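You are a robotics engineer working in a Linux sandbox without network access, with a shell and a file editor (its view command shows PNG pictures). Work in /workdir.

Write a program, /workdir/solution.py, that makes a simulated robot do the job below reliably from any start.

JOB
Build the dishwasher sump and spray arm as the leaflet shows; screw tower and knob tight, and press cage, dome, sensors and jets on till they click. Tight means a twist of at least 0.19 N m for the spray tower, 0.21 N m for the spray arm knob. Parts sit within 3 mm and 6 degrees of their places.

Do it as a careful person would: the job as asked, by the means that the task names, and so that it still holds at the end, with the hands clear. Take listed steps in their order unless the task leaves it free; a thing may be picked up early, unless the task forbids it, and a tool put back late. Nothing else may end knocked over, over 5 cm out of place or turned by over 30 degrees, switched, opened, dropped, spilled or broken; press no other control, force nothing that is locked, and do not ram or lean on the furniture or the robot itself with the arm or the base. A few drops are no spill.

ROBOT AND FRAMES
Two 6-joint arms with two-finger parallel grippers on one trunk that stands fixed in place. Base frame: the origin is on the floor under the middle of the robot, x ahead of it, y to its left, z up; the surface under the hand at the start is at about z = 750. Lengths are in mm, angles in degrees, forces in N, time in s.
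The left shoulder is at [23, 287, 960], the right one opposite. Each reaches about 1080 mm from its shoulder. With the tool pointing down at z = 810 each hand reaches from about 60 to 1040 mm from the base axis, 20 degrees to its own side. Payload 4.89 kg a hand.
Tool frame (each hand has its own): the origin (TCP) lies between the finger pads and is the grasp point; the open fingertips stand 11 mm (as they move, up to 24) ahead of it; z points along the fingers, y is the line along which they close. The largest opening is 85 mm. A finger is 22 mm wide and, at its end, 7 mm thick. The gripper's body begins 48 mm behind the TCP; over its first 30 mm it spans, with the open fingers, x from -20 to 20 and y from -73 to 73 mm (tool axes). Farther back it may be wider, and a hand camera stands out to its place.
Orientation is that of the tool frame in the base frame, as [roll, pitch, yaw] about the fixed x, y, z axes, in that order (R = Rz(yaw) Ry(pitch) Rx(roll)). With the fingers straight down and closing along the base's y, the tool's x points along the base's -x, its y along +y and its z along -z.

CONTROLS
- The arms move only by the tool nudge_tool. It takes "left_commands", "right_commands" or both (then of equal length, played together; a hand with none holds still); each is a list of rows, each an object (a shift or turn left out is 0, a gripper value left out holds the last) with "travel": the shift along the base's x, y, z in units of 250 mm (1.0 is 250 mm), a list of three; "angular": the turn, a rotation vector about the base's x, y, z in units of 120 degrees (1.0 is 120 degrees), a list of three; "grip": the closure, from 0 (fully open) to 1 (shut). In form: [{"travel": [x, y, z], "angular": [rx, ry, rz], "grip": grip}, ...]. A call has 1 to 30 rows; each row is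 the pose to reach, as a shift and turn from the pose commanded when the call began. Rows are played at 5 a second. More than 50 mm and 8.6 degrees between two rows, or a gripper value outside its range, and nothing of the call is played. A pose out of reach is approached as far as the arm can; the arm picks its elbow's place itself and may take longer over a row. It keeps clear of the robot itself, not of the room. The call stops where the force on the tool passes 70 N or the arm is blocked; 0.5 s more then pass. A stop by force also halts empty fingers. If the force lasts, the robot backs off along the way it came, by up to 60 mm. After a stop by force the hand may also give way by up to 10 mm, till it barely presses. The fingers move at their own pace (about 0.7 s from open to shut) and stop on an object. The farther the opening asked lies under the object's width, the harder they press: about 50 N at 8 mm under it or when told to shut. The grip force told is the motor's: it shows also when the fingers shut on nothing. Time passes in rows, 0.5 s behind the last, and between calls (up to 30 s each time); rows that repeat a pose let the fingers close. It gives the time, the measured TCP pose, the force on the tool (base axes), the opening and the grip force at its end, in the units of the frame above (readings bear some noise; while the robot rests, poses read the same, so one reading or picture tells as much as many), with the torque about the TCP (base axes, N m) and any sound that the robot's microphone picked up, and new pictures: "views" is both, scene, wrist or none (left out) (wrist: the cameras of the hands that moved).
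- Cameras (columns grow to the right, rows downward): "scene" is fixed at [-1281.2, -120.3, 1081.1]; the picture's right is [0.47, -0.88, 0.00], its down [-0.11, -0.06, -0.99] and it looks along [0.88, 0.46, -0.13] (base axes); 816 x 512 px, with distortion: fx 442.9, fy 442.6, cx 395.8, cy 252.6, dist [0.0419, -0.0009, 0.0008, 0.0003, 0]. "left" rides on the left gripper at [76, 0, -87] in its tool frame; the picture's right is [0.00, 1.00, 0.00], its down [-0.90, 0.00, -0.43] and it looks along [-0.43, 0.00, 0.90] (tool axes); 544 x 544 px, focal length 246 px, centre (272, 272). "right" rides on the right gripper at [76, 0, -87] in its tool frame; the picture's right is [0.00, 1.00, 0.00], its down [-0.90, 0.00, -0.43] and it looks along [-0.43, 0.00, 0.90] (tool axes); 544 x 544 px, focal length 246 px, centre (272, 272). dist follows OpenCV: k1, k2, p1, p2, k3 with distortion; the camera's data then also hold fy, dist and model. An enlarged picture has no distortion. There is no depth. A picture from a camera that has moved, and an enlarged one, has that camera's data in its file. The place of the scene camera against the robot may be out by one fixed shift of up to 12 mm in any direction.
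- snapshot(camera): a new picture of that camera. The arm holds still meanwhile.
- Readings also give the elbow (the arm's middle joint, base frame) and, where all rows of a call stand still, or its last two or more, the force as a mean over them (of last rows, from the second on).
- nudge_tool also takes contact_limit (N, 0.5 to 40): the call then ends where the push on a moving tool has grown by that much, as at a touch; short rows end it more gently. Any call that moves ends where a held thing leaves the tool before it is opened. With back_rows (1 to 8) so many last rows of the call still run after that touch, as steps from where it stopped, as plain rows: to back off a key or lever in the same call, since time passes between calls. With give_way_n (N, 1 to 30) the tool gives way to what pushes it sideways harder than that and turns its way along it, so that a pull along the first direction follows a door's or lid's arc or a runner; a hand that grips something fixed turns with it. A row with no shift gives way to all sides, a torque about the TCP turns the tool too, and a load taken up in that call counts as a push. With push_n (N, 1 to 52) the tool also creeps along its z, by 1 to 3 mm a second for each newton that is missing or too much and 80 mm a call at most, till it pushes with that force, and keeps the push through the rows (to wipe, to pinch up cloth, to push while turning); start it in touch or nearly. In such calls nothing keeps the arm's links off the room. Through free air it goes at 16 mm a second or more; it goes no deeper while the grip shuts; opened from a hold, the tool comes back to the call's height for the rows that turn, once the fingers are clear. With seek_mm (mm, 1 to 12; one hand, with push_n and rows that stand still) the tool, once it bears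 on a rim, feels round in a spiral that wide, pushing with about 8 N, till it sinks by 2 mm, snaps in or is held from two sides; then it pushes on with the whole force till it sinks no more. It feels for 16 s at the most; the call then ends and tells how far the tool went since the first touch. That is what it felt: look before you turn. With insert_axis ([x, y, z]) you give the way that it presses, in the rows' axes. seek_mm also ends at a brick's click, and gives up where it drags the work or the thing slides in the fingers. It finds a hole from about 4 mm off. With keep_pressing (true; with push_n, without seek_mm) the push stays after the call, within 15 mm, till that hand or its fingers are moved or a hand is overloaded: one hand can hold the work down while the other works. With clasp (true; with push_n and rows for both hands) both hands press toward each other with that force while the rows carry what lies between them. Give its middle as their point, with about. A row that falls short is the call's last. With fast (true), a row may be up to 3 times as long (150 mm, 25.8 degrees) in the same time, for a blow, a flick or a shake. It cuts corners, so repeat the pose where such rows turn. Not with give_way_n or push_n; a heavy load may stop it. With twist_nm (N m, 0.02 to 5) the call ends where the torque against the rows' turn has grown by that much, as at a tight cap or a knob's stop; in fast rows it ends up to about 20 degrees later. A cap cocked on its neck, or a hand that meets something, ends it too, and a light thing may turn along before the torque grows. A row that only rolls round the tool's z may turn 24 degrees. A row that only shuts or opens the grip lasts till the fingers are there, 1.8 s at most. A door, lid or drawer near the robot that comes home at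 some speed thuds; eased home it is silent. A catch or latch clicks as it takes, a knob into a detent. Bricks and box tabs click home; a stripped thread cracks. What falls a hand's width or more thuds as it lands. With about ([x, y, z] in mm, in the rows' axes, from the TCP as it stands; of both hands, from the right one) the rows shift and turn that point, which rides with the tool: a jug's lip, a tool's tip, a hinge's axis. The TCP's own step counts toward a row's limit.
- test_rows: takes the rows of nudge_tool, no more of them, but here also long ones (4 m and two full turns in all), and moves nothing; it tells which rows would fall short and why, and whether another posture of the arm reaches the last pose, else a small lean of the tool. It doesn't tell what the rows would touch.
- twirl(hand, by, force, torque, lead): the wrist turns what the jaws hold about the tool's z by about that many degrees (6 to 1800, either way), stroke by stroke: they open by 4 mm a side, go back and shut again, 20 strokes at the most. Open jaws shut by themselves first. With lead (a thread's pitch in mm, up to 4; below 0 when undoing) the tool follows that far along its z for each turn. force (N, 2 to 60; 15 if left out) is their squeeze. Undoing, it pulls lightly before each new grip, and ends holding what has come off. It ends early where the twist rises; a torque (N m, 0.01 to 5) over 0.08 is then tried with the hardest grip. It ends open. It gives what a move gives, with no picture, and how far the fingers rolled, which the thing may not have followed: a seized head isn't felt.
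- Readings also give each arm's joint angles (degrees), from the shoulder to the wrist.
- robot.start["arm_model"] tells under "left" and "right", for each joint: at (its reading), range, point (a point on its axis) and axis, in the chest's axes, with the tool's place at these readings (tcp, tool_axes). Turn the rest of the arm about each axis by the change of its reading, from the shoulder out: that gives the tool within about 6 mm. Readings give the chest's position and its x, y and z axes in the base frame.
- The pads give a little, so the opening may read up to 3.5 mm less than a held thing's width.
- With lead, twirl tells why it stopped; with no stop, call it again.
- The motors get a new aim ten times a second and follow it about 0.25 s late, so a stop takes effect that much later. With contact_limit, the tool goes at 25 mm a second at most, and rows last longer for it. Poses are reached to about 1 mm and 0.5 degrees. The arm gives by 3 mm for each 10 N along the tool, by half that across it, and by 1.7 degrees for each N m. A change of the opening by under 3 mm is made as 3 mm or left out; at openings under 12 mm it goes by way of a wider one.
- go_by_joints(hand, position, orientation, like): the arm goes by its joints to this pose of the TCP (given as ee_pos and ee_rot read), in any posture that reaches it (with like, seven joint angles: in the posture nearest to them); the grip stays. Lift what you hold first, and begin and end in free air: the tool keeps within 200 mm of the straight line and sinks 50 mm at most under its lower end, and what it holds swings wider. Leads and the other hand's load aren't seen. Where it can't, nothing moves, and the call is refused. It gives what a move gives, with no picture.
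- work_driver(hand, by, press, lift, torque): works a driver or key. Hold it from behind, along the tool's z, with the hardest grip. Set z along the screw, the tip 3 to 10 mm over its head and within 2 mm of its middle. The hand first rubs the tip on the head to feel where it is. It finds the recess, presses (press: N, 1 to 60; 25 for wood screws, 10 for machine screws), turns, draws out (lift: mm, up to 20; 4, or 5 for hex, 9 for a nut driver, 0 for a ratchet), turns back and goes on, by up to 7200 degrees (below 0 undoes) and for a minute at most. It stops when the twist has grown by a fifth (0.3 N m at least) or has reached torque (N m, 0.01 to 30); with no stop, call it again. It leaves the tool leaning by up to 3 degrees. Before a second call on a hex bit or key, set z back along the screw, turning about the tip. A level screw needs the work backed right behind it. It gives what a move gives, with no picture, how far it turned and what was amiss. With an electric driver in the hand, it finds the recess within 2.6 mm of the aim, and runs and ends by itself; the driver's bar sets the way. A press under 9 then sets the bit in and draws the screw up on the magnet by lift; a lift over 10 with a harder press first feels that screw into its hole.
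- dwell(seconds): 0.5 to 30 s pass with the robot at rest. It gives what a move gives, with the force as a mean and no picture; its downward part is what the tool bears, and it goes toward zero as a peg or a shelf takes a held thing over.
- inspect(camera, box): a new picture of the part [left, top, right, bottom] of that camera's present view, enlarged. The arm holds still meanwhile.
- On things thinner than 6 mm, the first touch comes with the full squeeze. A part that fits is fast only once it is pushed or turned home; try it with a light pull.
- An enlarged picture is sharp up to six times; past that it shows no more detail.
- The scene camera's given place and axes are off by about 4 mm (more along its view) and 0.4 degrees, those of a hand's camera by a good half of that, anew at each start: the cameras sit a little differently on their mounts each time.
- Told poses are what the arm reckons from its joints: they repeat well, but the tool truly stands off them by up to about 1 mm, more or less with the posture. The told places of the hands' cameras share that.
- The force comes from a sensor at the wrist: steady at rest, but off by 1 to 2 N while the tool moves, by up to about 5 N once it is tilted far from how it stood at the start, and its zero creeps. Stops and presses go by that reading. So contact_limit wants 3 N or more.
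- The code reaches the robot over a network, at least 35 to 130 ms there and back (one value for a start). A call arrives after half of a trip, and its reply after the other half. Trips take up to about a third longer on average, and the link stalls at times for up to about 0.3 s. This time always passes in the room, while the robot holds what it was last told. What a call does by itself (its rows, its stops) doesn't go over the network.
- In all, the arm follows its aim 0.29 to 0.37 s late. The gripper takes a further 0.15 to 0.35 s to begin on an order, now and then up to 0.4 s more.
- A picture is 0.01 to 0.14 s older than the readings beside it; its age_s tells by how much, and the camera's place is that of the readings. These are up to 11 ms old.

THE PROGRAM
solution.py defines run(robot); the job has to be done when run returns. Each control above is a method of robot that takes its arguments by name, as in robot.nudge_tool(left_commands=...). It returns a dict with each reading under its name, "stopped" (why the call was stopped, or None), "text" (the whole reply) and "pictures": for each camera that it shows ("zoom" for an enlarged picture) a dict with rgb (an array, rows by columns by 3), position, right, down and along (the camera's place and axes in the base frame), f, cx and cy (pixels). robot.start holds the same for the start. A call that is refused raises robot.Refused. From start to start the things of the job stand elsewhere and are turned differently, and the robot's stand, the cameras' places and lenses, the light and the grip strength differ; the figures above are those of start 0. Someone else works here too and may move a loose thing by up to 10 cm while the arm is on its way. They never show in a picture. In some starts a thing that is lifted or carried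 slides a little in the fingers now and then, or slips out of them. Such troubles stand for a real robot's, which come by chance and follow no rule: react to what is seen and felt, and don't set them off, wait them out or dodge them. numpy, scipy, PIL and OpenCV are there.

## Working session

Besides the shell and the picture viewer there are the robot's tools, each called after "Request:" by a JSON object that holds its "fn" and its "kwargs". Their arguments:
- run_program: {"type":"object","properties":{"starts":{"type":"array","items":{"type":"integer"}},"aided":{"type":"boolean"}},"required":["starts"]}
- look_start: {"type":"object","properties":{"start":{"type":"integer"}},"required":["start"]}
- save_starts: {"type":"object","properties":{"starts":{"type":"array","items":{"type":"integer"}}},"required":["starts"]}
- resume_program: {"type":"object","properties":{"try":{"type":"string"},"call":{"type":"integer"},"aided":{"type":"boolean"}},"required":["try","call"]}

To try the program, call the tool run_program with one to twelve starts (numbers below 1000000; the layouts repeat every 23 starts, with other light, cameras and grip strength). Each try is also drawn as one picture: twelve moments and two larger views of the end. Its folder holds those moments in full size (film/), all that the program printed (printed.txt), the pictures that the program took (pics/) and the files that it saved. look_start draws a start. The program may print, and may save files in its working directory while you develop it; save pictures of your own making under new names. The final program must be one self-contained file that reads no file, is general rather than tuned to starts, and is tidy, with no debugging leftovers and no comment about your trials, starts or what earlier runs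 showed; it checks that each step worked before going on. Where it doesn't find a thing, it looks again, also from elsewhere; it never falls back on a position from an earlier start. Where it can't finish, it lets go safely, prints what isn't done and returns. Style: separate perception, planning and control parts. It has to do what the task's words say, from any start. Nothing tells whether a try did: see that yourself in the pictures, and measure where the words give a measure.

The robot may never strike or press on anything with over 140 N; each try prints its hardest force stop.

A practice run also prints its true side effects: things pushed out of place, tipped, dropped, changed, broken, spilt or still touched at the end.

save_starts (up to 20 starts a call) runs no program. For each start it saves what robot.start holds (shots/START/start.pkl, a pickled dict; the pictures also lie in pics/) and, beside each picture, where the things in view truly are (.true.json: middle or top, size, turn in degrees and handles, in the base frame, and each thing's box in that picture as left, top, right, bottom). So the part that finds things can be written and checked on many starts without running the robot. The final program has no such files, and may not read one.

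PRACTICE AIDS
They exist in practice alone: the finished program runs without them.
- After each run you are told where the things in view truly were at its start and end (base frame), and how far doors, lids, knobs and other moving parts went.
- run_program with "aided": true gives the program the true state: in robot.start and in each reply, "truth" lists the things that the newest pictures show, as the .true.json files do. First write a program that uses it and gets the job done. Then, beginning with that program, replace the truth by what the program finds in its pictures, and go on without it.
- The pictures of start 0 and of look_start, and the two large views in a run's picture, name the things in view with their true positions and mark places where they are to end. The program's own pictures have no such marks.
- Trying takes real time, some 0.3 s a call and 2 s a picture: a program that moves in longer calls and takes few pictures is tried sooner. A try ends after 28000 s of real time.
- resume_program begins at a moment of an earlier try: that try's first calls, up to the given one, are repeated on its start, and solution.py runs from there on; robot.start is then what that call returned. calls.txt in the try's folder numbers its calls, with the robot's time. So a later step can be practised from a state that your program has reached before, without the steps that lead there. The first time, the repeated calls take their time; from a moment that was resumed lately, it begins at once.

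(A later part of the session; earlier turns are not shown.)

```bash
cd /workdir; cat src/e_*.py
```

```text
from d_scene import *  # DEV
# ======================================================================================
# Planning
# ======================================================================================


def tool_pose(position, yaw, lean=0.0):
    """Tool pose with the fingers down, then leant forward (away from the camera) and turned by yaw."""
    return shift(position) @ turn(Z * yaw) @ turn(-Y * lean) @ FINGERS_DOWN


class Linkage:
    """Kinematics of one arm, from the model that the robot gives."""

    def __init__(self, model, chest):
        real = [index for index, axis in enumerate(model["axis"]) if any(axis)]
        self.at, self.range = np.array(model["at"])[real], np.array(model["range"])[real]
        self.points = carry(chest, np.array(model["point"])[real])
        self.axes = unit(np.array(model["axis"])[real] @ chest[:3, :3].T)
        self.tool = shift(model["tcp"])
        self.tool[:3, :3] = Rotation.from_matrix(np.array(model["tool_axes"]).T).as_matrix()
        self.tool = chest @ self.tool
        self.offset = (origin(self.tool) - self.points[0]) @ self.axes[1] * np.sign(
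            self.axes[1] @ np.cross(Z, origin(self.tool) - self.points[0]))

    def bearing(self, position):
        """Direction of the arm's plane when the tool hangs at a position."""
        x, y, _ = position - self.points[0]
        return math.degrees(math.atan2(y, x) - math.asin(np.clip(self.offset / math.hypot(x, y), -1, 1)))

    def split(self, tool):
        """A tool's turn as its swing away from straight down and its yaw, within the wrist's range."""
        lean = swing(-Z, tool[:3, 2])
        yaw = heading(turn(-lean) @ tool @ FINGERS_DOWN)
        bearing = self.bearing(origin(tool))
        return lean, bearing + wrap(yaw - bearing)

    def between(self, start, end, step, angle_step):
        """Poses along a straight way from one pose to another that the wrist can follow."""
        (lean0, yaw0), (lean1, yaw1) = self.split(start), self.split(end)
        way = origin(end) - origin(start)
        count = math.ceil(max(np.linalg.norm(way) / step,
                              (np.linalg.norm(lean1 - lean0) + abs(yaw1 - yaw0)) / angle_step, 1))
        return [shift(origin(start) + t * way) @ turn(lean0 + t * (lean1 - lean0))
                @ turn(Z * (yaw0 + t * (yaw1 - yaw0))) @ FINGERS_DOWN for t in np.arange(1, count + 1) / count]

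    def forward(self, joints):
        pose, points, axes = np.eye(4), [], []
        for point, axis, angle in zip(self.points, self.axes, joints - self.at):
            points.append(carry(pose, point))
            axes.append(pose[:3, :3] @ axis)
            pose = pose @ turn(axis * angle, point)
        return pose @ self.tool, np.array(points), np.array(axes)

    def reach(self, tool):
        """The places of the joints with the tool at a pose; None if that is not within easy reach."""
        joints = self.at.copy()
        swivel = self.bearing(origin(tool)) - self.bearing(origin(self.tool))
        joints[0] += swivel * self.axes[0][2]
        joints[5] += (self.split(tool)[1] - self.split(self.tool)[1] - swivel) * self.axes[5][2]
        for _ in range(40):
            pose, points, axes = self.forward(joints)
            miss = np.hstack([origin(tool) - origin(pose), 4 * rotation_vector(tool @ inverse(pose))])
            if np.linalg.norm(miss) < 1:
                within = (joints > self.range[:, 0] + 12) & (joints < self.range[:, 1] - 12)
                return points if within.all() and 20 < abs(joints[4]) < 160 else None
            slopes = np.hstack([np.radians(np.cross(axes, origin(pose) - points)), 4 * axes]).T
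            step = np.linalg.solve(slopes.T @ slopes + 0.05 * np.eye(6), slopes.T @ miss)
            joints += step / max(1, np.abs(step).max() / 15)
            joints[2] = max(joints[2], 5)
        return None


def swept_boxes(width, opening, margin):
    """The room that the hand takes as it shuts from an opening to a width, with a margin on its outer sides."""
    shut, wide = hand_boxes(width + 0.8), hand_boxes(opening)
    boxes = np.stack([np.minimum(shut, wide)[..., 0], np.maximum(shut, wide)[..., 1]], axis=-1)
    growth = np.tile([[-margin, margin], [-margin, margin], [0, 1.2]], (len(boxes), 1, 1))
    growth[0:6:2, 1, 1] = growth[1:6:2, 1, 0] = 0
    growth[6:] = (-4, 4)
    return boxes + growth


def rise_over(tool, boxes, points):
    """How far boxes that are lowered from above stop over a tool pose, as they meet the first of some points."""
    up = np.where(abs(tool[2, :3]) < 1e-6, 1e-6, tool[2, :3])
    steps = (carry(inverse(tool), points) / up).T[..., None]
    near, far = np.sort(boxes / up[:, None], axis=-1).T
    enter, leave = (steps - far[:, None]).max(axis=0), (steps - near[:, None]).min(axis=0)
    return leave[enter < leave].max(initial=-math.inf)


def weakness(tool, width, ends):
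    """The cost of a grip that has too little of the line between two points well on its pads."""
    x, _, z = carry(inverse(tool), line(*ends, 0.5)[0]).T
    inset = np.minimum(11 - abs(x), 18.5 - abs(z - fingertip(width) + 18.5))
    length = np.linalg.norm(ends[1] - ends[0])
    held = np.clip(inset / 3, 0, 1).mean() * length
    return 30 * max(0, 1 - held / min(length - 1.5, 11)) ** 2 if held > 2 else math.inf


def resting_leans(shape, pose):
    """The leans of the hand at which a part, held at a pose in the tool frame, can be put down; each with a cost."""
    if abs(pose[1, 2]) > 0.5:
        return [(24, 0)]
    stand = math.degrees(math.atan2(pose[0, 2], -pose[2, 2]))
    leans = [(0, stand), (3, stand - math.copysign(shape.tipping / 2, stand)),
             (20, wrap(stand + 90)), (20, wrap(stand - 90))]
    return [(cost, lean) for cost, lean in leans if -75 <= lean <= 55]


@dataclass
class Grip:
    """How a part sits in the hand."""
    pose: np.ndarray            # of the part, in the tool frame
    width: float
    opening: float              # to come and to go with
    direct: bool                # whether it can be seated like this; if not, it is put down to be taken anew

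    def raised(self, tool, rise):
        """The tool's pose and the grip, when the part is taken higher up."""
        higher = shift(Z * rise) @ tool
        return higher, replace(self, pose=inverse(higher) @ tool @ self.pose)


class Planner:
    """Finds poses and ways for one arm that keep it clear of all that is in the scene."""

    def __init__(self, scene, linkage, camera):
        self.scene, self.linkage, self.camera = scene, linkage, camera
        self.failed = []

    def rise(self, tool, boxes, points):
        """How much higher than a pose the hand has to stay to be clear of the floor and of some points."""
        corners = carry(tool, corners_of(boxes)).reshape(-1, 3)
        (left, front, low), (right, back, _) = corners.min(axis=0), corners.max(axis=0)
        x, y, z = points.T
        near = points[(z > low) & (x > left) & (x < right) & (y > front) & (y < back)]
        return max(0, rise_over(tool, boxes, near), (self.scene.floor(corners) - corners[:, 2]).max())

    def wall_gap(self, tool, opening, joints=None):
        wall = inverse(self.scene.wall)
        gap = carry(wall @ tool, corners_of(hand_boxes(opening)))[..., 0].min() - 5
        return gap if joints is None else min(gap, (carry(wall, joints[3:])[:, 0] - LINK_RADII).min())

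    def is_free(self, tool, opening):
        """Whether the arm reaches a pose with its links clear of wall, bench, leaflet and trunk."""
        joints = self.linkage.reach(tool) if self.wall_gap(tool, opening) > 0 else None
        if joints is None or self.wall_gap(tool, opening, joints) < 0:
            return False
        links = joints[3:]
        room = np.min([links[:, 2] - self.scene.table - 50, -carry(inverse(self.scene.leaflet.pose), links)[:, 1],
                       np.hypot(*links[:, :2].T) - TRUNK_RADIUS], axis=0)
        return bool((room > LINK_RADII).all())

    def awkwardness(self, tool, yaw):
        """What it costs to be turned away from a yaw, to lean, and to come near a pose that has failed."""
        lean, own = self.linkage.split(tool)
        tried = sum(np.linalg.norm(origin(tool) - origin(pose)) < 15
                    and np.linalg.norm(rotation_vector(tool @ inverse(pose))) < 20 for pose in self.failed)
        return abs(wrap(own - yaw)) / 150 + np.linalg.norm(lean) / 15 + 3 * tried

    def route(self, start, end, opening, load=None):
        """Corners of a way: up, across at a safe height and clear of the wall, and down. The load is a held body."""
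        boxes = hand_boxes(opening)
        if load:
            points = carry(inverse(start), load.points)
            boxes = np.vstack([boxes, [np.column_stack([points.min(axis=0), points.max(axis=0)])]])
        boxes += (-8, 8)
        height = min(start[2, 3], end[2, 3])
        corners = [shift(Z * (height - pose[2, 3])) @ pose for pose in (start, end)]
        lack = -min(self.wall_gap(pose, opening, self.linkage.reach(pose))
                    for pose in self.linkage.between(*corners, 60, 15))
        if lack > 3:
            corners[1:1] = [shift(self.scene.wall[:3, 0] * (lack + 5)) @ pose for pose in corners]
        poses = [pose for pair in zip(corners, corners[1:]) for pose in self.linkage.between(*pair, 15, 8)]
        points = self.scene.obstacles(load)
        lowest = min(carry(pose, corners_of(boxes))[..., 2].min() for pose in poses)
        rise = max(self.scene.table + TRAVEL_HEIGHT - lowest, *(self.rise(pose, boxes, points) for pose in poses))
        floors = [start[2, 3], *[height] * (len(corners) - 2), end[2, 3]]
        return [shift(Z * max(rise, floor - height)) @ pose for pose, floor in zip(corners, floors)] + [end]

    def cheapest(self, tools, yaw, boxes, points, opening, most, limit=math.inf):
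        """Of some tool poses the free one that costs least, if under a limit: its cost, the pose, and its rise."""
        best = (limit, None, 0)
        for cost, tool in sorted(((self.awkwardness(tool, yaw), tool) for tool in tools), key=lambda pair: pair[0]):
            if cost >= best[0]:
                break
            rise = self.rise(tool, boxes, points)
            cost += 4 * rise / most
            if rise <= most and cost < best[0] and self.is_free(shift(Z * rise) @ tool, opening):
                best = (cost, tool, rise)
        return best

    def sighting(self, point, height, yaw, slant, lean):
        """The tool pose with the camera at a height over a point, and set back from it by a slant."""
        tool = tool_pose(point + height * (Z - ring(1, yaw)[0] * math.tan(math.radians(slant))), yaw, lean)
        return shift(-tool[:3, :3] @ origin(self.camera.mount)) @ tool

    def viewpoint(self, point, height, opening, slant=0, yaw=None):
        """A free tool pose that is as near to such a sighting as can be; None if there is none."""
        yaw = self.scene.forward if yaw is None else yaw
        tools = [self.sighting(point, height, angle, slant + extra, max(0, slant - 20) + extra)
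                 for angle in yaw + np.arange(0, 360, 15) for extra in ((0, -15, 15, -30) if slant <= 20 else (0, 10))]
        _, tool, rise = self.cheapest(tools, yaw, hand_boxes(opening) + (-12, 12), self.scene.obstacles(), opening, 120)
        return None if tool is None else shift(Z * rise) @ tool

    def put(self, grip, poses, points, yaw, most, limit=math.inf):
        """Of some poses for a held part, the one that suits the hand best, as `cheapest` gives it."""
        boxes = swept_boxes(grip.width, grip.opening, 1.2)
        return self.cheapest([pose @ inverse(grip.pose) for pose in poses], yaw, boxes, points, grip.opening, most, limit)

    def seat(self, part, grip, points, most):
        """How to bring a held part to its place."""
        home, kind = self.scene.home(part), part.kind
        yaw = self.scene.forward
        if kind.fit == "screw":
            yaw = self.linkage.bearing(origin(home)) + STROKE
        if kind.fit == "jet":
            yaw = heading(home) + 180 * (part.place[0] < 0)
        first = 0 if kind.period else yaw - self.linkage.split(home @ inverse(grip.pose))[1]
        poses = [home @ turn(Z * angle) for angle in first + np.arange(0, 360, kind.period or 15)]
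        return self.put(grip, poses, points, yaw, most)

    def free_spots(self, part, points):
        """The places of the nearer tray that lie farthest from some points."""
        tray = self.scene.trays[self.scene.side_of(part.body.middle)]
        spots = grid(120, 10) + Z * TRAY_FLOOR
        spots = carry(tray.pose, spots[(abs(spots[:, :2]) < TRAY_SIZE / 2 - 30).all(axis=1)])
        room = np.array([np.hypot(*(points - place)[:, :2].T).min() for place in spots])
        return [spots[index] for index in peaks(room, spots, 6, 25) if room[index] > part.kind.shape.radius + 8]

    def set_down(self, part, grip, spots, points, limit=math.inf):
        """How to put a held part down on a free spot: upright if it can be, else on its side."""
        shape, best = part.kind.shape, (limit, None, 0)
        for penalty, lean in resting_leans(shape, grip.pose):
            pose = tool_pose((0, 0, 0), self.scene.forward, lean) @ grip.pose
            pose = shift(-carry(pose, shape.middle)) @ pose
            pose = shift(-Z * carry(pose, shape.points)[:, 2].min()) @ pose
            for extra, place in zip(penalty + np.arange(len(spots)) / 4, spots):
                if extra + abs(lean) / 15 < best[0]:
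                    poses = [shift(place) @ turn(Z * angle) @ pose for angle in range(0, 360, 30)]
                    cost, tool, rise = self.put(grip, poses, points, self.scene.forward,
                                                5 if tilt(pose) > 45 else 2, best[0] - extra)
                    best = best if tool is None else (cost + extra, tool, rise)
        return best

    def holds(self, part):
        """The ways to set the pads on a part: its pose, the width, the line of contact, how low to reach, the yaws."""
        kind, pose = part.kind, part.body.pose
        if part.upright or tilt(pose) > 168:
            pose = turn(swing(pose[:3, 2], Z if part.upright else -Z), part.body.middle) @ pose
        along = math.degrees(math.atan2(pose[1, 2], pose[0, 2]))
        for hold in kind.holds:
            ends = carry(pose, [(*hold.at, hold.low), (*hold.at, hold.high)])
            if hold.closing is not None:
                closing = pose @ turn(Z * hold.closing)
                yaws = [heading(closing) - 90, heading(closing) + 90] if abs(closing[2, 0]) < 0.2 else []
            elif abs(pose[2, 2]) > 0.999:
                yaws = self.scene.forward + np.arange(0, 360, 15)
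            else:
                yaws = [along, along + 180]
            yield pose, hold.width, ends, ends[:, 2].min() - 7 * math.hypot(*pose[:2, 2]), yaws
        spread = (carry(pose, kind.solid) - part.body.middle) @ ring(1, along)[0]
        if abs(pose[2, 2]) < 0.6 and np.ptp(spread) < FULL_OPENING - 15:
            middle = part.body.middle + ring(1, along)[0] * (spread.min() + spread.max()) / 2
            yield pose, np.ptp(spread), [middle - 5 * Z, middle + 3 * Z], middle[2] - 7, [along - 90, along + 90]

    def grips(self, part, direct):
        """Tool poses at a part, the cheapest first, each with the least cost to come, a grip and a line of contact."""
        leans, slides = range(-45, 46, 15) if direct else range(-75, 51, 15), (0, -4, 4, -8, 8)
        if direct and part.kind.fit == "screw":
            leans, slides = (0,), (0,)
        options = []
        for pose, width, ends, lowest, yaws in self.holds(part):
            for yaw, lean, slide in itertools.product(yaws, leans, slides):
                tool = tool_pose(np.mean(ends, axis=0), yaw, lean) @ shift(0, 0, 6 - fingertip(width))
                corner = carry(tool, [(x, 0, fingertip(width)) for x in (-11, 11)])[:, 2].min()
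                tool = shift(slide * ring(1, yaw)[0] + Z * (lowest - corner)) @ tool
                cost = self.awkwardness(tool, self.scene.forward) + abs(slide) / 5
                to_come = abs(lean) / 15 if direct else min(
                    (penalty + abs(rest) / 15 for penalty, rest in resting_leans(part.kind.shape, inverse(tool) @ pose)),
                    default=math.inf)
                options += [(cost + (6 - play) / 2, to_come, tool, ends,
                             Grip(inverse(tool) @ pose, width, min(width + 2 * play, FULL_OPENING), direct))
                            for play in (6, 4, 2.5)]
        return sorted(options, key=lambda option: option[0] + option[1])

    def best_grip(self, part, direct):
        """The tool's pose and the grip to take a part with, to seat it or else to put it down; None if there is none."""
        points = self.scene.obstacles(part.body)
        spots = [] if direct else self.free_spots(part, points)
        best, least, seats = None, math.inf, {}
        for cost, to_come, tool, ends, grip in self.grips(part, direct):
            if cost + to_come >= least:
                break
            if self.wall_gap(tool, grip.opening) < 0:
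                continue
            boxes = swept_boxes(grip.width, grip.opening, 2.5)
            rise = max(self.rise(tool, boxes, points), self.rise(tool, boxes, carry(tool @ grip.pose, part.kind.solid)))
            tool, grip = grip.raised(tool, rise)
            if cost + to_come + weakness(tool, grip.width, ends) >= least or not self.is_free(tool, grip.opening):
                continue
            if direct:
                key = (grip.opening, *grip.pose[:3, 0 if part.kind.period else 2:].round(1).ravel())
                extra, seat, rise = seats[key] = seats.get(key) or self.seat(part, grip, points, 30)
                choices = [(extra + (rise - lift), *grip.raised(tool, lift))
                           for lift in np.linspace(max(0, rise - 3.5), rise, 3)]
            else:
                extra, seat, _ = self.set_down(part, grip, spots, points, least - cost)
                choices = [(extra, tool, grip)]
            for extra, tool, grip in choices if seat is not None else ():
                if cost + extra + weakness(tool, grip.width, ends) < least:
                    best, least = (tool, grip), cost + extra + weakness(tool, grip.width, ends)
        note("grip", part.kind.name, least, best and (best[1].opening, self.linkage.split(best[0])[1], np.linalg.norm(self.linkage.split(best[0])[0]), origin(best[1].pose)))  # DEV
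        return best

    def pick(self, part):
        return part.upright and self.best_grip(part, True) or self.best_grip(part, False)

    def pressing(self, part):
        """The tool's pose with the fingertips on a part that is home, and their opening."""
        height, opening, closing = part.kind.press
        tool = tool_pose(Z * (height + fingertip(opening)), closing - 90)
        grip = Grip(inverse(tool), opening, opening, True)
        return self.seat(part, grip, self.scene.obstacles(part.body), 2)[1], opening

    def blade_grip(self, angle):
        """The tool's pose to take the mounted spray arm by its nearer blade, for a turn by an angle."""
        arm = level(self.scene.arm.body.pose)
        ends = carry(arm, [(side * BLADE_HOLD.at[0], 0, BLADE_HOLD.low + fingertip(BLADE_HOLD.width)) for side in (-1, 1)])
        place = min(ends, key=lambda end: np.linalg.norm(end - self.linkage.points[0]))
        yaw = self.linkage.bearing(place) - angle / 2
        return tool_pose(place, yaw + wrap(heading(arm) - yaw, 180))


def clear_angle(scene, part):
    """The angle to turn the mounted spray arm to, if it overhangs a loose part; else None."""
    def gaps(angle, parts):
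        blades = carry(scene.home(scene.arm) @ turn(Z * angle), thinned(400, SPRAY_ARM.points)[0])
        return [np.hypot(*(blades - other.body.middle)[:, :2].T).min() for other in parts]

    if scene.arm.mount is None or gaps(heading(scene.arm.mount), [part])[0] > 65:
        return None
    loose = [other for other in scene.parts if other.state == "loose" and other.body]
    return max(range(-60, 61, 5), key=lambda angle: np.minimum(gaps(angle, [part, part, *loose]), 80).sum() - abs(angle) / 5)
```

```bash
cd /workdir; cat src/f_*.py
```

```text
from e_planning import *  # DEV
# ======================================================================================
# Control
# ======================================================================================


class Setback(Exception):
    """A step has gone wrong; it may work after a new look."""


class Hand:
    """One arm with its gripper and camera."""

    def __init__(self, robot, side):
        self.robot, self.side, self.clicks = robot, side, 0
        self.read(robot.start)
        self.aim = self.pose
        chest = shift(robot.start["chest position"])
        chest[:3, :3] = np.array(robot.start["chest axes"]).T
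        self.linkage = Linkage(robot.start["arm_model"][side], chest)
        self.camera = Camera(robot.start["pictures"][side], self.pose)

    def read(self, reply):
        self.pose = shift(reply[self.side + "_ee_pos"])
        self.pose[:3, :3] = Rotation.from_euler("xyz", reply[self.side + "_ee_rot"], degrees=True).as_matrix()
        self.opening = reply[self.side + "_grip_width"]
        self.force = np.array(reply.get(self.side + "_mean force", reply[self.side + "_wrist_force"]))
        self.torque = np.array(reply[self.side + "_torque"])
        self.clicks += sum(row.count("snap") + row.count("click")
                           for row in reply["text"].splitlines() if row.startswith("heard"))

    def commands(self, poses, opening=None):
        rows = [{"travel": ((origin(pose) - origin(self.aim)) / 250).tolist(),
                 "angular": (rotation_vector(pose @ inverse(self.aim)) / 120).tolist()} for pose in poses]
        if opening is not None:
            for row in rows:
                row["grip"] = float(np.clip(1 - opening / FULL_OPENING, 0, 1))
        return {self.side + "_commands": rows}

    def play(self, poses, opening=None, **options):
        """Goes through poses; tells whether it got to the last one without a stop."""
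        for first in range(0, len(poses), 20):
            batch = poses[first:first + 20]
            reply = self.robot.nudge_tool(**self.commands(batch, opening), **options)
            self.read(reply)
            self.aim = self.pose if reply["stopped"] else batch[-1]
            if reply["stopped"]:
                return False
        return True

    def move(self, *targets, step=40, rest=1, **options):
        """Goes to poses in straight lines, and rests at each for some rows."""
        return self.play([pose for start, end in zip([self.aim, *targets], targets)
                          for pose in self.linkage.between(start, end, step, 8) + [end] * rest], **options)

    def lower(self, height, step=2, limit=4):
        """Goes straight down to a measured height, unless it touches something first."""
        return self.move(shift(Z * (height - self.pose[2, 3])) @ self.aim, step=step, rest=0, contact_limit=limit)

    def lift(self, distance):
        """Goes straight up, slowly, into free air."""
        goal = shift(Z * distance) @ self.aim
        if not self.move(goal, step=10, rest=2) and np.linalg.norm(self.force) < 25:
            self.move(goal, step=10, rest=2)
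        self.aim = self.pose

    def settle(self, target, point):
        """Trims the aim till a point of the tool is measured, seen from above, where a nearby pose has it."""
        self.move(shift(carry(target, point) - carry(self.pose, point)) @ turn(
            rotation_vector(target @ inverse(self.pose)), carry(self.aim, point)) @ self.aim, step=10)
        for _ in range(4):
            miss = (carry(target, point) - carry(self.pose, point)) * (1, 1, 0)
            if np.linalg.norm(miss) < 0.3:
                break
            self.play([shift(0.8 * miss) @ self.aim] * 2)

    def set_opening(self, opening):
        self.play([self.aim], opening)

    def look(self, point, radius):
        """An enlarged view of a ball around a point."""
        size, local = self.camera.size, carry(inverse(self.pose @ self.camera.mount), point)
        stretch = np.linalg.norm(local) / local[2] ** 2
        half = int(np.clip(self.camera.focal * radius * stretch, size / 12, size / 2))
        middle = np.clip(size / 2 + self.camera.focal * local[:2] / local[2], half, size - half).astype(int)
        box = [*(middle - half).tolist(), *(middle + half).tolist()]
        picture = self.robot.inspect(camera=self.side, box=box)["pictures"]["zoom"]
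        return View(picture, self.camera, self.pose, self.opening)


def lower_together(hands, distances):
    """Lowers both hands in one call; tells whether that went without a stop."""
    count, commands = math.ceil(max(map(abs, distances)) / 2) or 1, {}
    for hand, distance in zip(hands, distances):
        poses = [shift(-Z * distance * min(1, row / count)) @ hand.aim for row in range(1, count + 3)]
        commands.update(hand.commands(poses))
        hand.aim = poses[-1]
    reply = hands[0].robot.nudge_tool(**commands)
    for hand in hands:
        hand.read(reply)
        hand.aim = hand.pose if reply["stopped"] else hand.aim
    return not reply["stopped"]


class Worker:
    """What one hand can do in the scene: look, take, seat, press and screw."""

    def __init__(self, hand, scene):
        self.hand, self.scene = hand, scene
        self.planner = Planner(scene, hand.linkage, hand.camera)
        self.part = self.grip = self.seen = None

    def check_load(self):
        """Notes where the held part is, or that it has left the fingers."""
        part = self.part
        if part:
            part.body.pose = self.hand.pose @ self.grip.pose
            if self.hand.opening < self.grip.width - 4:
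                self.part = None
                part.lose()
                raise Setback("it slipped out of the fingers")

    def travel(self, target, opening=None):
        hand = self.hand
        step = origin(target) - origin(hand.aim)
        if np.linalg.norm(step[:2]) < 6 and np.linalg.norm(rotation_vector(target @ inverse(hand.aim))) < 6:
            way = [target]
        else:
            way = self.planner.route(hand.aim, target, max(hand.opening, opening or 0), self.part and self.part.body)
        if opening is not None and abs(opening - hand.opening) > 1:
            if len(way) > 1:
                hand.move(way.pop(0), rest=0)
            hand.set_opening(opening)
        arrived = hand.move(*way, target, step=30 if self.part else 40)
        hand.aim = hand.pose
        self.check_load()
        if not arrived or np.linalg.norm(origin(target) - origin(hand.pose)) > 6:
            self.planner.failed.append(target)
            raise Setback("the arm did not get to its goal")

    def observe(self, point, height, radius, slant=0, yaw=None):
        tool = self.planner.viewpoint(point, height, self.hand.opening, slant, yaw)
        if tool is None:
            raise Setback("there is no room to look at it")
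        self.travel(tool)
        return self.hand.look(point, radius)

    def park(self):
        self.travel(tool_pose(PARKING[self.hand.side], 0))

    def calibrate(self):
        """Looks at the housing from four sides to learn how the camera sits; tells how well that fits."""
        centre, views = origin(self.scene.housing.pose) + Z * 50, []
        for height, yaw, slant, lean in ((200, 125, 0, -10), (190, 35, 35, 15), (200, -55, 0, -10), (300, 0, -10, 0)):
            self.travel(self.planner.sighting(centre, height, self.scene.forward + yaw, slant, lean))
            views.append(self.hand.look(centre, 115))
        return calibrate(self.scene.housing, views)

    def locate(self, part):
        """Looks at a loose part from above, and from the side too unless it plainly stands upright."""
        shape, centre = part.kind.shape, part.body.middle
        view = self.observe(centre, max(200, 1.4 * shape.radius), max(110, shape.radius + 20))
        self.scene.update(view, centre, 110, part)
        if not part.body:
            raise Setback("it is not where it was")
        others = self.scene.bodies(part.body)
        if tilt(part.body.pose) > 1 or match(part.body, view, others) < 0.45:
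            centre, radius = part.body.middle, max(35, 1.5 * shape.reach)
            views = [self.observe(centre, 140 + shape.reach, radius)]
            yaw = self.planner.linkage.split(self.hand.pose)[1]
            views.append(self.observe(centre, 120 + shape.reach, radius, 35, yaw + 45))
            body = Body(shape, part.body.pose)
            score = pin_down(part.kind, body, views, others)
            note("pinned", score, body.middle, tilt(body.pose))  # DEV
            if score < 0.25:
                self.scene.doubt(part)
                raise Setback("a closer look does not show it")
            part.body = body

    def home_in(self, part, tool):
        """Looks at a part that is about to be taken, and gives the tool pose that suits where it is now."""
        before = Body(part.kind.shape, part.body.pose)
        view = self.hand.look(part.body.middle, np.clip(1.3 * before.shape.reach, 40, 120))
        score = follow(part.kind, part.body, view, self.scene.bodies(part.body))
        note("home in", score, part.body.middle - before.middle, heading(part.body.pose @ inverse(before.pose)))  # DEV
        if score < 0.2 or np.linalg.norm(part.body.middle - before.middle) > 3.5:
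            part.body.pose = before.pose
            self.scene.doubt(part)
            raise Setback("it has moved")
        return part.body.pose @ inverse(before.pose) @ tool

    def pick(self, part):
        hand = self.hand
        plan = self.planner.pick(part)
        if not plan:
            raise Setback("there is no room for the fingers")
        tool, grip = plan
        tips = Z * fingertip(grip.width)
        clearance = part.body.points[:, 2].max() + 18 - carry(tool, tips)[2]
        self.travel(shift(Z * clearance) @ tool, grip.opening)
        tool = self.home_in(part, tool)
        hand.settle(shift(Z * clearance) @ tool, tips)
        if not hand.lower(tool[2, 3], 4, 5) and hand.pose[2, 3] > tool[2, 3] + 1.5:
            self.planner.failed.append(tool)
            raise Setback("the fingers met something on the way down")
        tool = self.home_in(part, tool)
        if np.linalg.norm((carry(tool, tips) - carry(hand.pose, tips))[:2]) > 1:
            hand.settle(tool, tips)
        hand.set_opening(0)
        note("gripped", hand.opening, grip.width, hand.force)  # DEV
        if not -3.5 < hand.opening - grip.width < 2:
            hand.set_opening(grip.opening)
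            self.planner.failed.append(tool)
            raise Setback("the fingers did not close on it as they should")
        grip.pose = shift(carry(inverse(hand.pose) @ tool, tips) * (1, 0, 1) - tips) @ grip.pose
        self.part, self.grip, self.seen, part.state = part, grip, grip.pose, "held"
        self.check_load()
        self.check_grip(self.look_at_load(), 1.5)
        hand.lift(clearance)
        self.check_load()

    def look_at_load(self):
        return self.hand.look(self.part.body.middle, np.clip(1.3 * self.part.kind.shape.reach, 55, 120))

    def check_grip(self, view, tolerance=0.8):
        """Sees whether the held part has slid between the pads; tells whether it has."""
        kind = self.part.kind
        score, pose = fit_in_hand(kind, view, self.seen)
        slide = seen_apart(kind.shape, view, view.tool @ pose, view.tool @ self.seen)
        note("in hand", score, slide, origin(pose) - origin(self.grip.pose), rotation_vector(pose @ inverse(self.grip.pose)))  # DEV
        slid = score > 0.25 and slide > tolerance
        if slid:
            self.grip.pose = pose @ inverse(self.seen) @ self.grip.pose
        if slid or score > 0.25 and self.seen is self.grip.pose:
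            self.seen = pose
        self.check_load()
        return slid

    def release(self):
        """Lets go of the held part and rises clear of it."""
        part, self.part = self.part, None
        self.hand.set_opening(self.grip.opening)
        self.hand.lift(part.body.points[:, 2].max() + 30 - carry(self.hand.pose, Z * fingertip(self.grip.width))[2])

    def put_down(self):
        """Puts the held part down on a free spot of a tray."""
        part, hand = self.part, self.hand
        for _ in range(3):
            points = self.scene.obstacles(part.body)
            _, tool, rise = self.planner.set_down(part, self.grip, self.planner.free_spots(part, points), points)
            if tool is None:
                raise Setback("there is no room to put it down")
            self.travel(shift(Z * (rise + 15)) @ tool)
            if not self.check_grip(self.look_at_load(), 1.5):
                break
        hand.lower(tool[2, 3] + (rise or -1.5))
        self.check_load()
        self.release()
        if tilt(part.body.pose) < part.kind.shape.tipping or part.kind.shape is BALL:
            foot = origin(level(part.body.pose))
            part.body.pose = shift(Z * (self.scene.floor(foot) - foot[2])) @ level(part.body.pose)
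        part.state = "loose"

    def find_housing(self):
        """Looks for the housing, and for the spray arm on it, from high above."""
        scene = self.scene
        for yaw in (0, 60, -60):
            view = self.observe(origin(scene.housing.pose) + Z * 60, 310, 240, 5, scene.forward + yaw)
            if (scene.follow_housing(view) or scene.follow_housing(view, anywhere=True)) \
                    and (scene.arm.mount is None or scene.follow_arm(view, anywhere=True)):
                return
        raise Setback("the housing does not show")

    def follow_base(self, part, view):
        if not (self.scene.follow_arm if part in self.scene.jets else self.scene.follow_housing)(view):
            self.find_housing()
            return False
        return True

    def seating(self, part):
        """The tool's pose with the held part at its place, and how high over that the hand has to let go."""
        _, tool, rise = self.planner.seat(part, self.grip, self.scene.obstacles(part.body), part.kind.rest + 5)
        if tool is None:
            self.put_down()
            raise Setback("it has to be taken anew")
        return tool, rise

    def approach(self, part):
        """Brings the held part close over its place, with a look from higher up and one from there."""
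        scene, hand = self.scene, self.hand
        tops = [other.body.points[:, 2].max() + 15 for other in scene.parts if other.mount is not None]
        clearance = max([scene.table + TRAVEL_HEIGHT + 8, *tops]) - scene.home(part)[2, 3]
        self.travel(shift(Z * clearance) @ self.seating(part)[0])
        self.follow_base(part, hand.look(scene.base(part).middle, scene.base(part).shape.radius + 10))
        for _ in range(4):
            hover = shift(Z * (part.kind.entry + 4)) @ self.seating(part)[0]
            self.travel(hover)
            view = self.look_at_load()
            self.check_grip(view)
            if self.follow_base(part, view):
                tool, rise = self.seating(part)
                goal, foot = shift(Z * (part.kind.entry + 4)) @ tool, origin(self.grip.pose)
                if np.linalg.norm(carry(goal, foot) - carry(hover, foot)) < 3 \
                        and np.linalg.norm(rotation_vector(goal @ inverse(hover))) < 3:
                    hand.settle(goal, foot)
                    self.check_load()
                    return tool, rise
        raise Setback("it does not stay in line with its place")

    def seat(self, part):
        """Puts the held part into its place and lets go."""
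        kind, hand = part.kind, self.hand
        tool, rise = self.approach(part)
        rest = tool[2, 3] + max(kind.rest, rise)
        bottom = rest - (12 if kind.fit == "jet" else 0 if rise > kind.rest else 3 if kind.rest else 1.2)
        hand.lower(bottom)
        note("inserted", hand.pose[2, 3] - tool[2, 3], rise, hand.force)  # DEV
        self.check_load()
        if hand.pose[2, 3] > rest + 2.5:
            hand.lower(rest - 1, 1, 10)
            note("pushed", hand.pose[2, 3] - tool[2, 3], rise, hand.force)  # DEV
            self.check_load()
        if hand.pose[2, 3] > rest + 2.5:
            hand.play([hand.aim] * 2, push_n=10, seek_mm=3, insert_axis=[0, 0, -1])
            note("sought", hand.pose[2, 3] - tool[2, 3], hand.force)  # DEV
            hand.move(shift(Z * 0.3 * max(0, hand.force[2])) @ hand.aim)
            hand.aim = hand.pose
            hand.lower(min(bottom, hand.pose[2, 3] - 1))
            self.check_load()
        if hand.pose[2, 3] > rest + 2.5:
            hand.lift(kind.entry + 15)
            self.check_load()
            raise Setback("it does not go into its place")
        pose = inverse(self.scene.base(part).pose) @ part.body.pose
        part.mount = shift(part.place) @ shift(Z * kind.rest) @ turn(Z * heading(pose))
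        part.state = "seated"
        if kind.fit == "screw":
            self.stroke(part)
        self.release()
        self.scene.restack()

    def check_seat(self, part):
        """Looks whether a part sits in its place; if not, it counts as loose again."""
        scene, centre = self.scene, part.body.middle
        radius = np.clip(part.kind.shape.reach + 25, 60, 230)
        if np.linalg.norm(origin(self.hand.pose) - centre) > 150:
            view = self.observe(centre, 160 + radius / 2, radius)
        else:
            view = self.hand.look(centre, radius)
        if not (scene.follow_arm(view) if part is scene.arm else self.follow_base(part, view)):
            view = self.observe(part.body.middle, 160 + radius / 2, radius)
        pose = scene.seen_on_seat(part, view)
        if pose is None:
            part.lose()
            raise Setback("it does not show in its place")
        offset = inverse(scene.home(part)) @ pose
        askew = abs(wrap(heading(offset), part.kind.period)) if part.kind.period and part is not scene.arm else 0
        if np.linalg.norm(offset[:2, 3]) > 2.5 or askew > 4.5:
            part.state, part.mount, part.body.pose = "loose", None, pose
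            raise Setback("it sits askew")

    def press(self, part):
        """Presses a seated part home with the fingertips, harder and harder, till it clicks or is down."""
        hand = self.hand
        tool, opening = self.planner.pressing(part)
        if tool is None:
            raise Setback("there is no room to press it")
        self.travel(shift(Z * (part.kind.rest + 10)) @ tool, opening)
        hand.lower(tool[2, 3] - 4)
        for force in (25, 40, 52):
            hand.play([hand.aim] * 7, push_n=force)
            height = hand.pose[2, 3] - tool[2, 3]
            note("pressed", force, height, hand.force, hand.clicks)  # DEV
            home = hand.clicks > 0 if part.kind.fit == "click" else height < 1.5 and force > 25
            if home or abs(height) > 8:
                break
        hand.lift(45)
        if not home or abs(height) > 3:
            raise Setback("it has not gone home")

    def stroke(self, part):
        """Screws the held part on, down its thread, as far as the wrist goes; tells whether it has met its seat."""
        hand, start = self.hand, self.hand.aim
        linkage, twist = hand.linkage, hand.torque[2]
        yaw = linkage.split(hand.pose)[1]
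        span = yaw - linkage.bearing(origin(start)) + STROKE
        poses = [shift(-Z * (1 + part.kind.pitch * angle / 360)) @ turn(-Z * angle, origin(start)) @ start
                 for angle in np.linspace(0, span, math.ceil(span / 8) + 1)[1:]]
        free = all(hand.play(poses[first:first + 20], twist_nm=0.12) and hand.torque[2] - twist < 0.13
                   for first in range(0, len(poses), 20))
        part.turned += yaw - linkage.split(hand.pose)[1]
        note("stroke", part.turned, free, hand.torque[2] - twist, hand.force, hand.pose[2, 3] - start[2, 3], hand.look(origin(hand.pose), 120) and "")  # DEV
        return not free

    def tighten(self, zero, mark):
        """Turns the held part on in small steps; tells whether the twist has reached the mark."""
        hand = self.hand
        hand.move(shift(-Z * 4) @ hand.aim)
        for angle in range(2, 90, 2):
            hand.play([turn(-Z * 2, origin(hand.aim)) @ hand.aim] * 2)
            twist = hand.torque[2] - zero
            note("tighten", angle, twist, hand.force, hand.look(origin(hand.pose), 120) and "")  # DEV
            if twist > mark or angle > 30 and twist < 0.1:
                break
        hand.move(shift(Z * 4) @ hand.aim)
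        return twist > mark

    def screw(self, part):
        """Screws a seated part on, stroke by stroke, and tightens it."""
        kind, hand, hold = part.kind, self.hand, part.kind.holds[0]
        whole = 360 * kind.rest / kind.pitch
        home = origin(self.scene.home(part))

        def take(yaw):
            height = kind.rest * max(0, 1 - part.turned / whole) + hold.low + 0.5 + fingertip(hold.width)
            return tool_pose(home + Z * height, hand.linkage.bearing(home) + yaw)

        self.travel(shift(Z * (kind.shape.height - hold.low + 15)) @ take(STROKE), hold.width + 10)
        met = False
        while part.turned < whole + 800:
            tool = take(60 if met else STROKE)
            hand.move(shift(origin(hand.aim) - origin(tool)) @ tool)
            hand.settle(shift(Z * (hand.pose[2, 3] - tool[2, 3])) @ tool, np.zeros(3))
            hand.lower(tool[2, 3], 4, 6)
            zero = hand.torque[2]
            hand.set_opening(0 if met else hold.width - 2)
            if abs(hand.opening - hold.width) > 3:
                break
            tight = met and self.tighten(zero, kind.twist)
            met = not met and self.stroke(part)
            hand.set_opening(hold.width + 10)
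            if tight:
                hand.lift(kind.shape.height + 10)
                if part.turned < whole - 400:
                    raise Setback("it has seized before it was down")
                return
        hand.set_opening(hold.width + 10)
        hand.lift(kind.shape.height + 10)
        raise Setback("it does not get tight")

    def turn_arm(self, angle):
        """Turns the mounted spray arm, by one of its blades, to an angle against the housing."""
        scene, hand = self.scene, self.hand
        for _ in range(4):
            self.find_housing()
            by = wrap(angle - heading(scene.arm.mount), 180)
            if abs(by) < 2.5:
                return
            tool = self.planner.blade_grip(by)
            self.travel(shift(Z * 45) @ tool, BLADE_HOLD.width + 18)
            if hand.lower(tool[2, 3], 4):
                hand.set_opening(BLADE_HOLD.width - 2)
                axis, count = origin(scene.home(scene.arm)), math.ceil(abs(by) / 4)
                hand.play([turn(Z * by * min(1, row / count), axis) @ hand.aim for row in range(1, count + 3)])
                note("turned", by, hand.force, hand.torque * 100)  # DEV
                hand.set_opening(BLADE_HOLD.width + 18)
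                scene.arm.mount = scene.arm.mount @ turn(Z * by)
                scene.restack()
            hand.lift(50)
        raise Setback("the spray arm does not stay where it is turned to")
```

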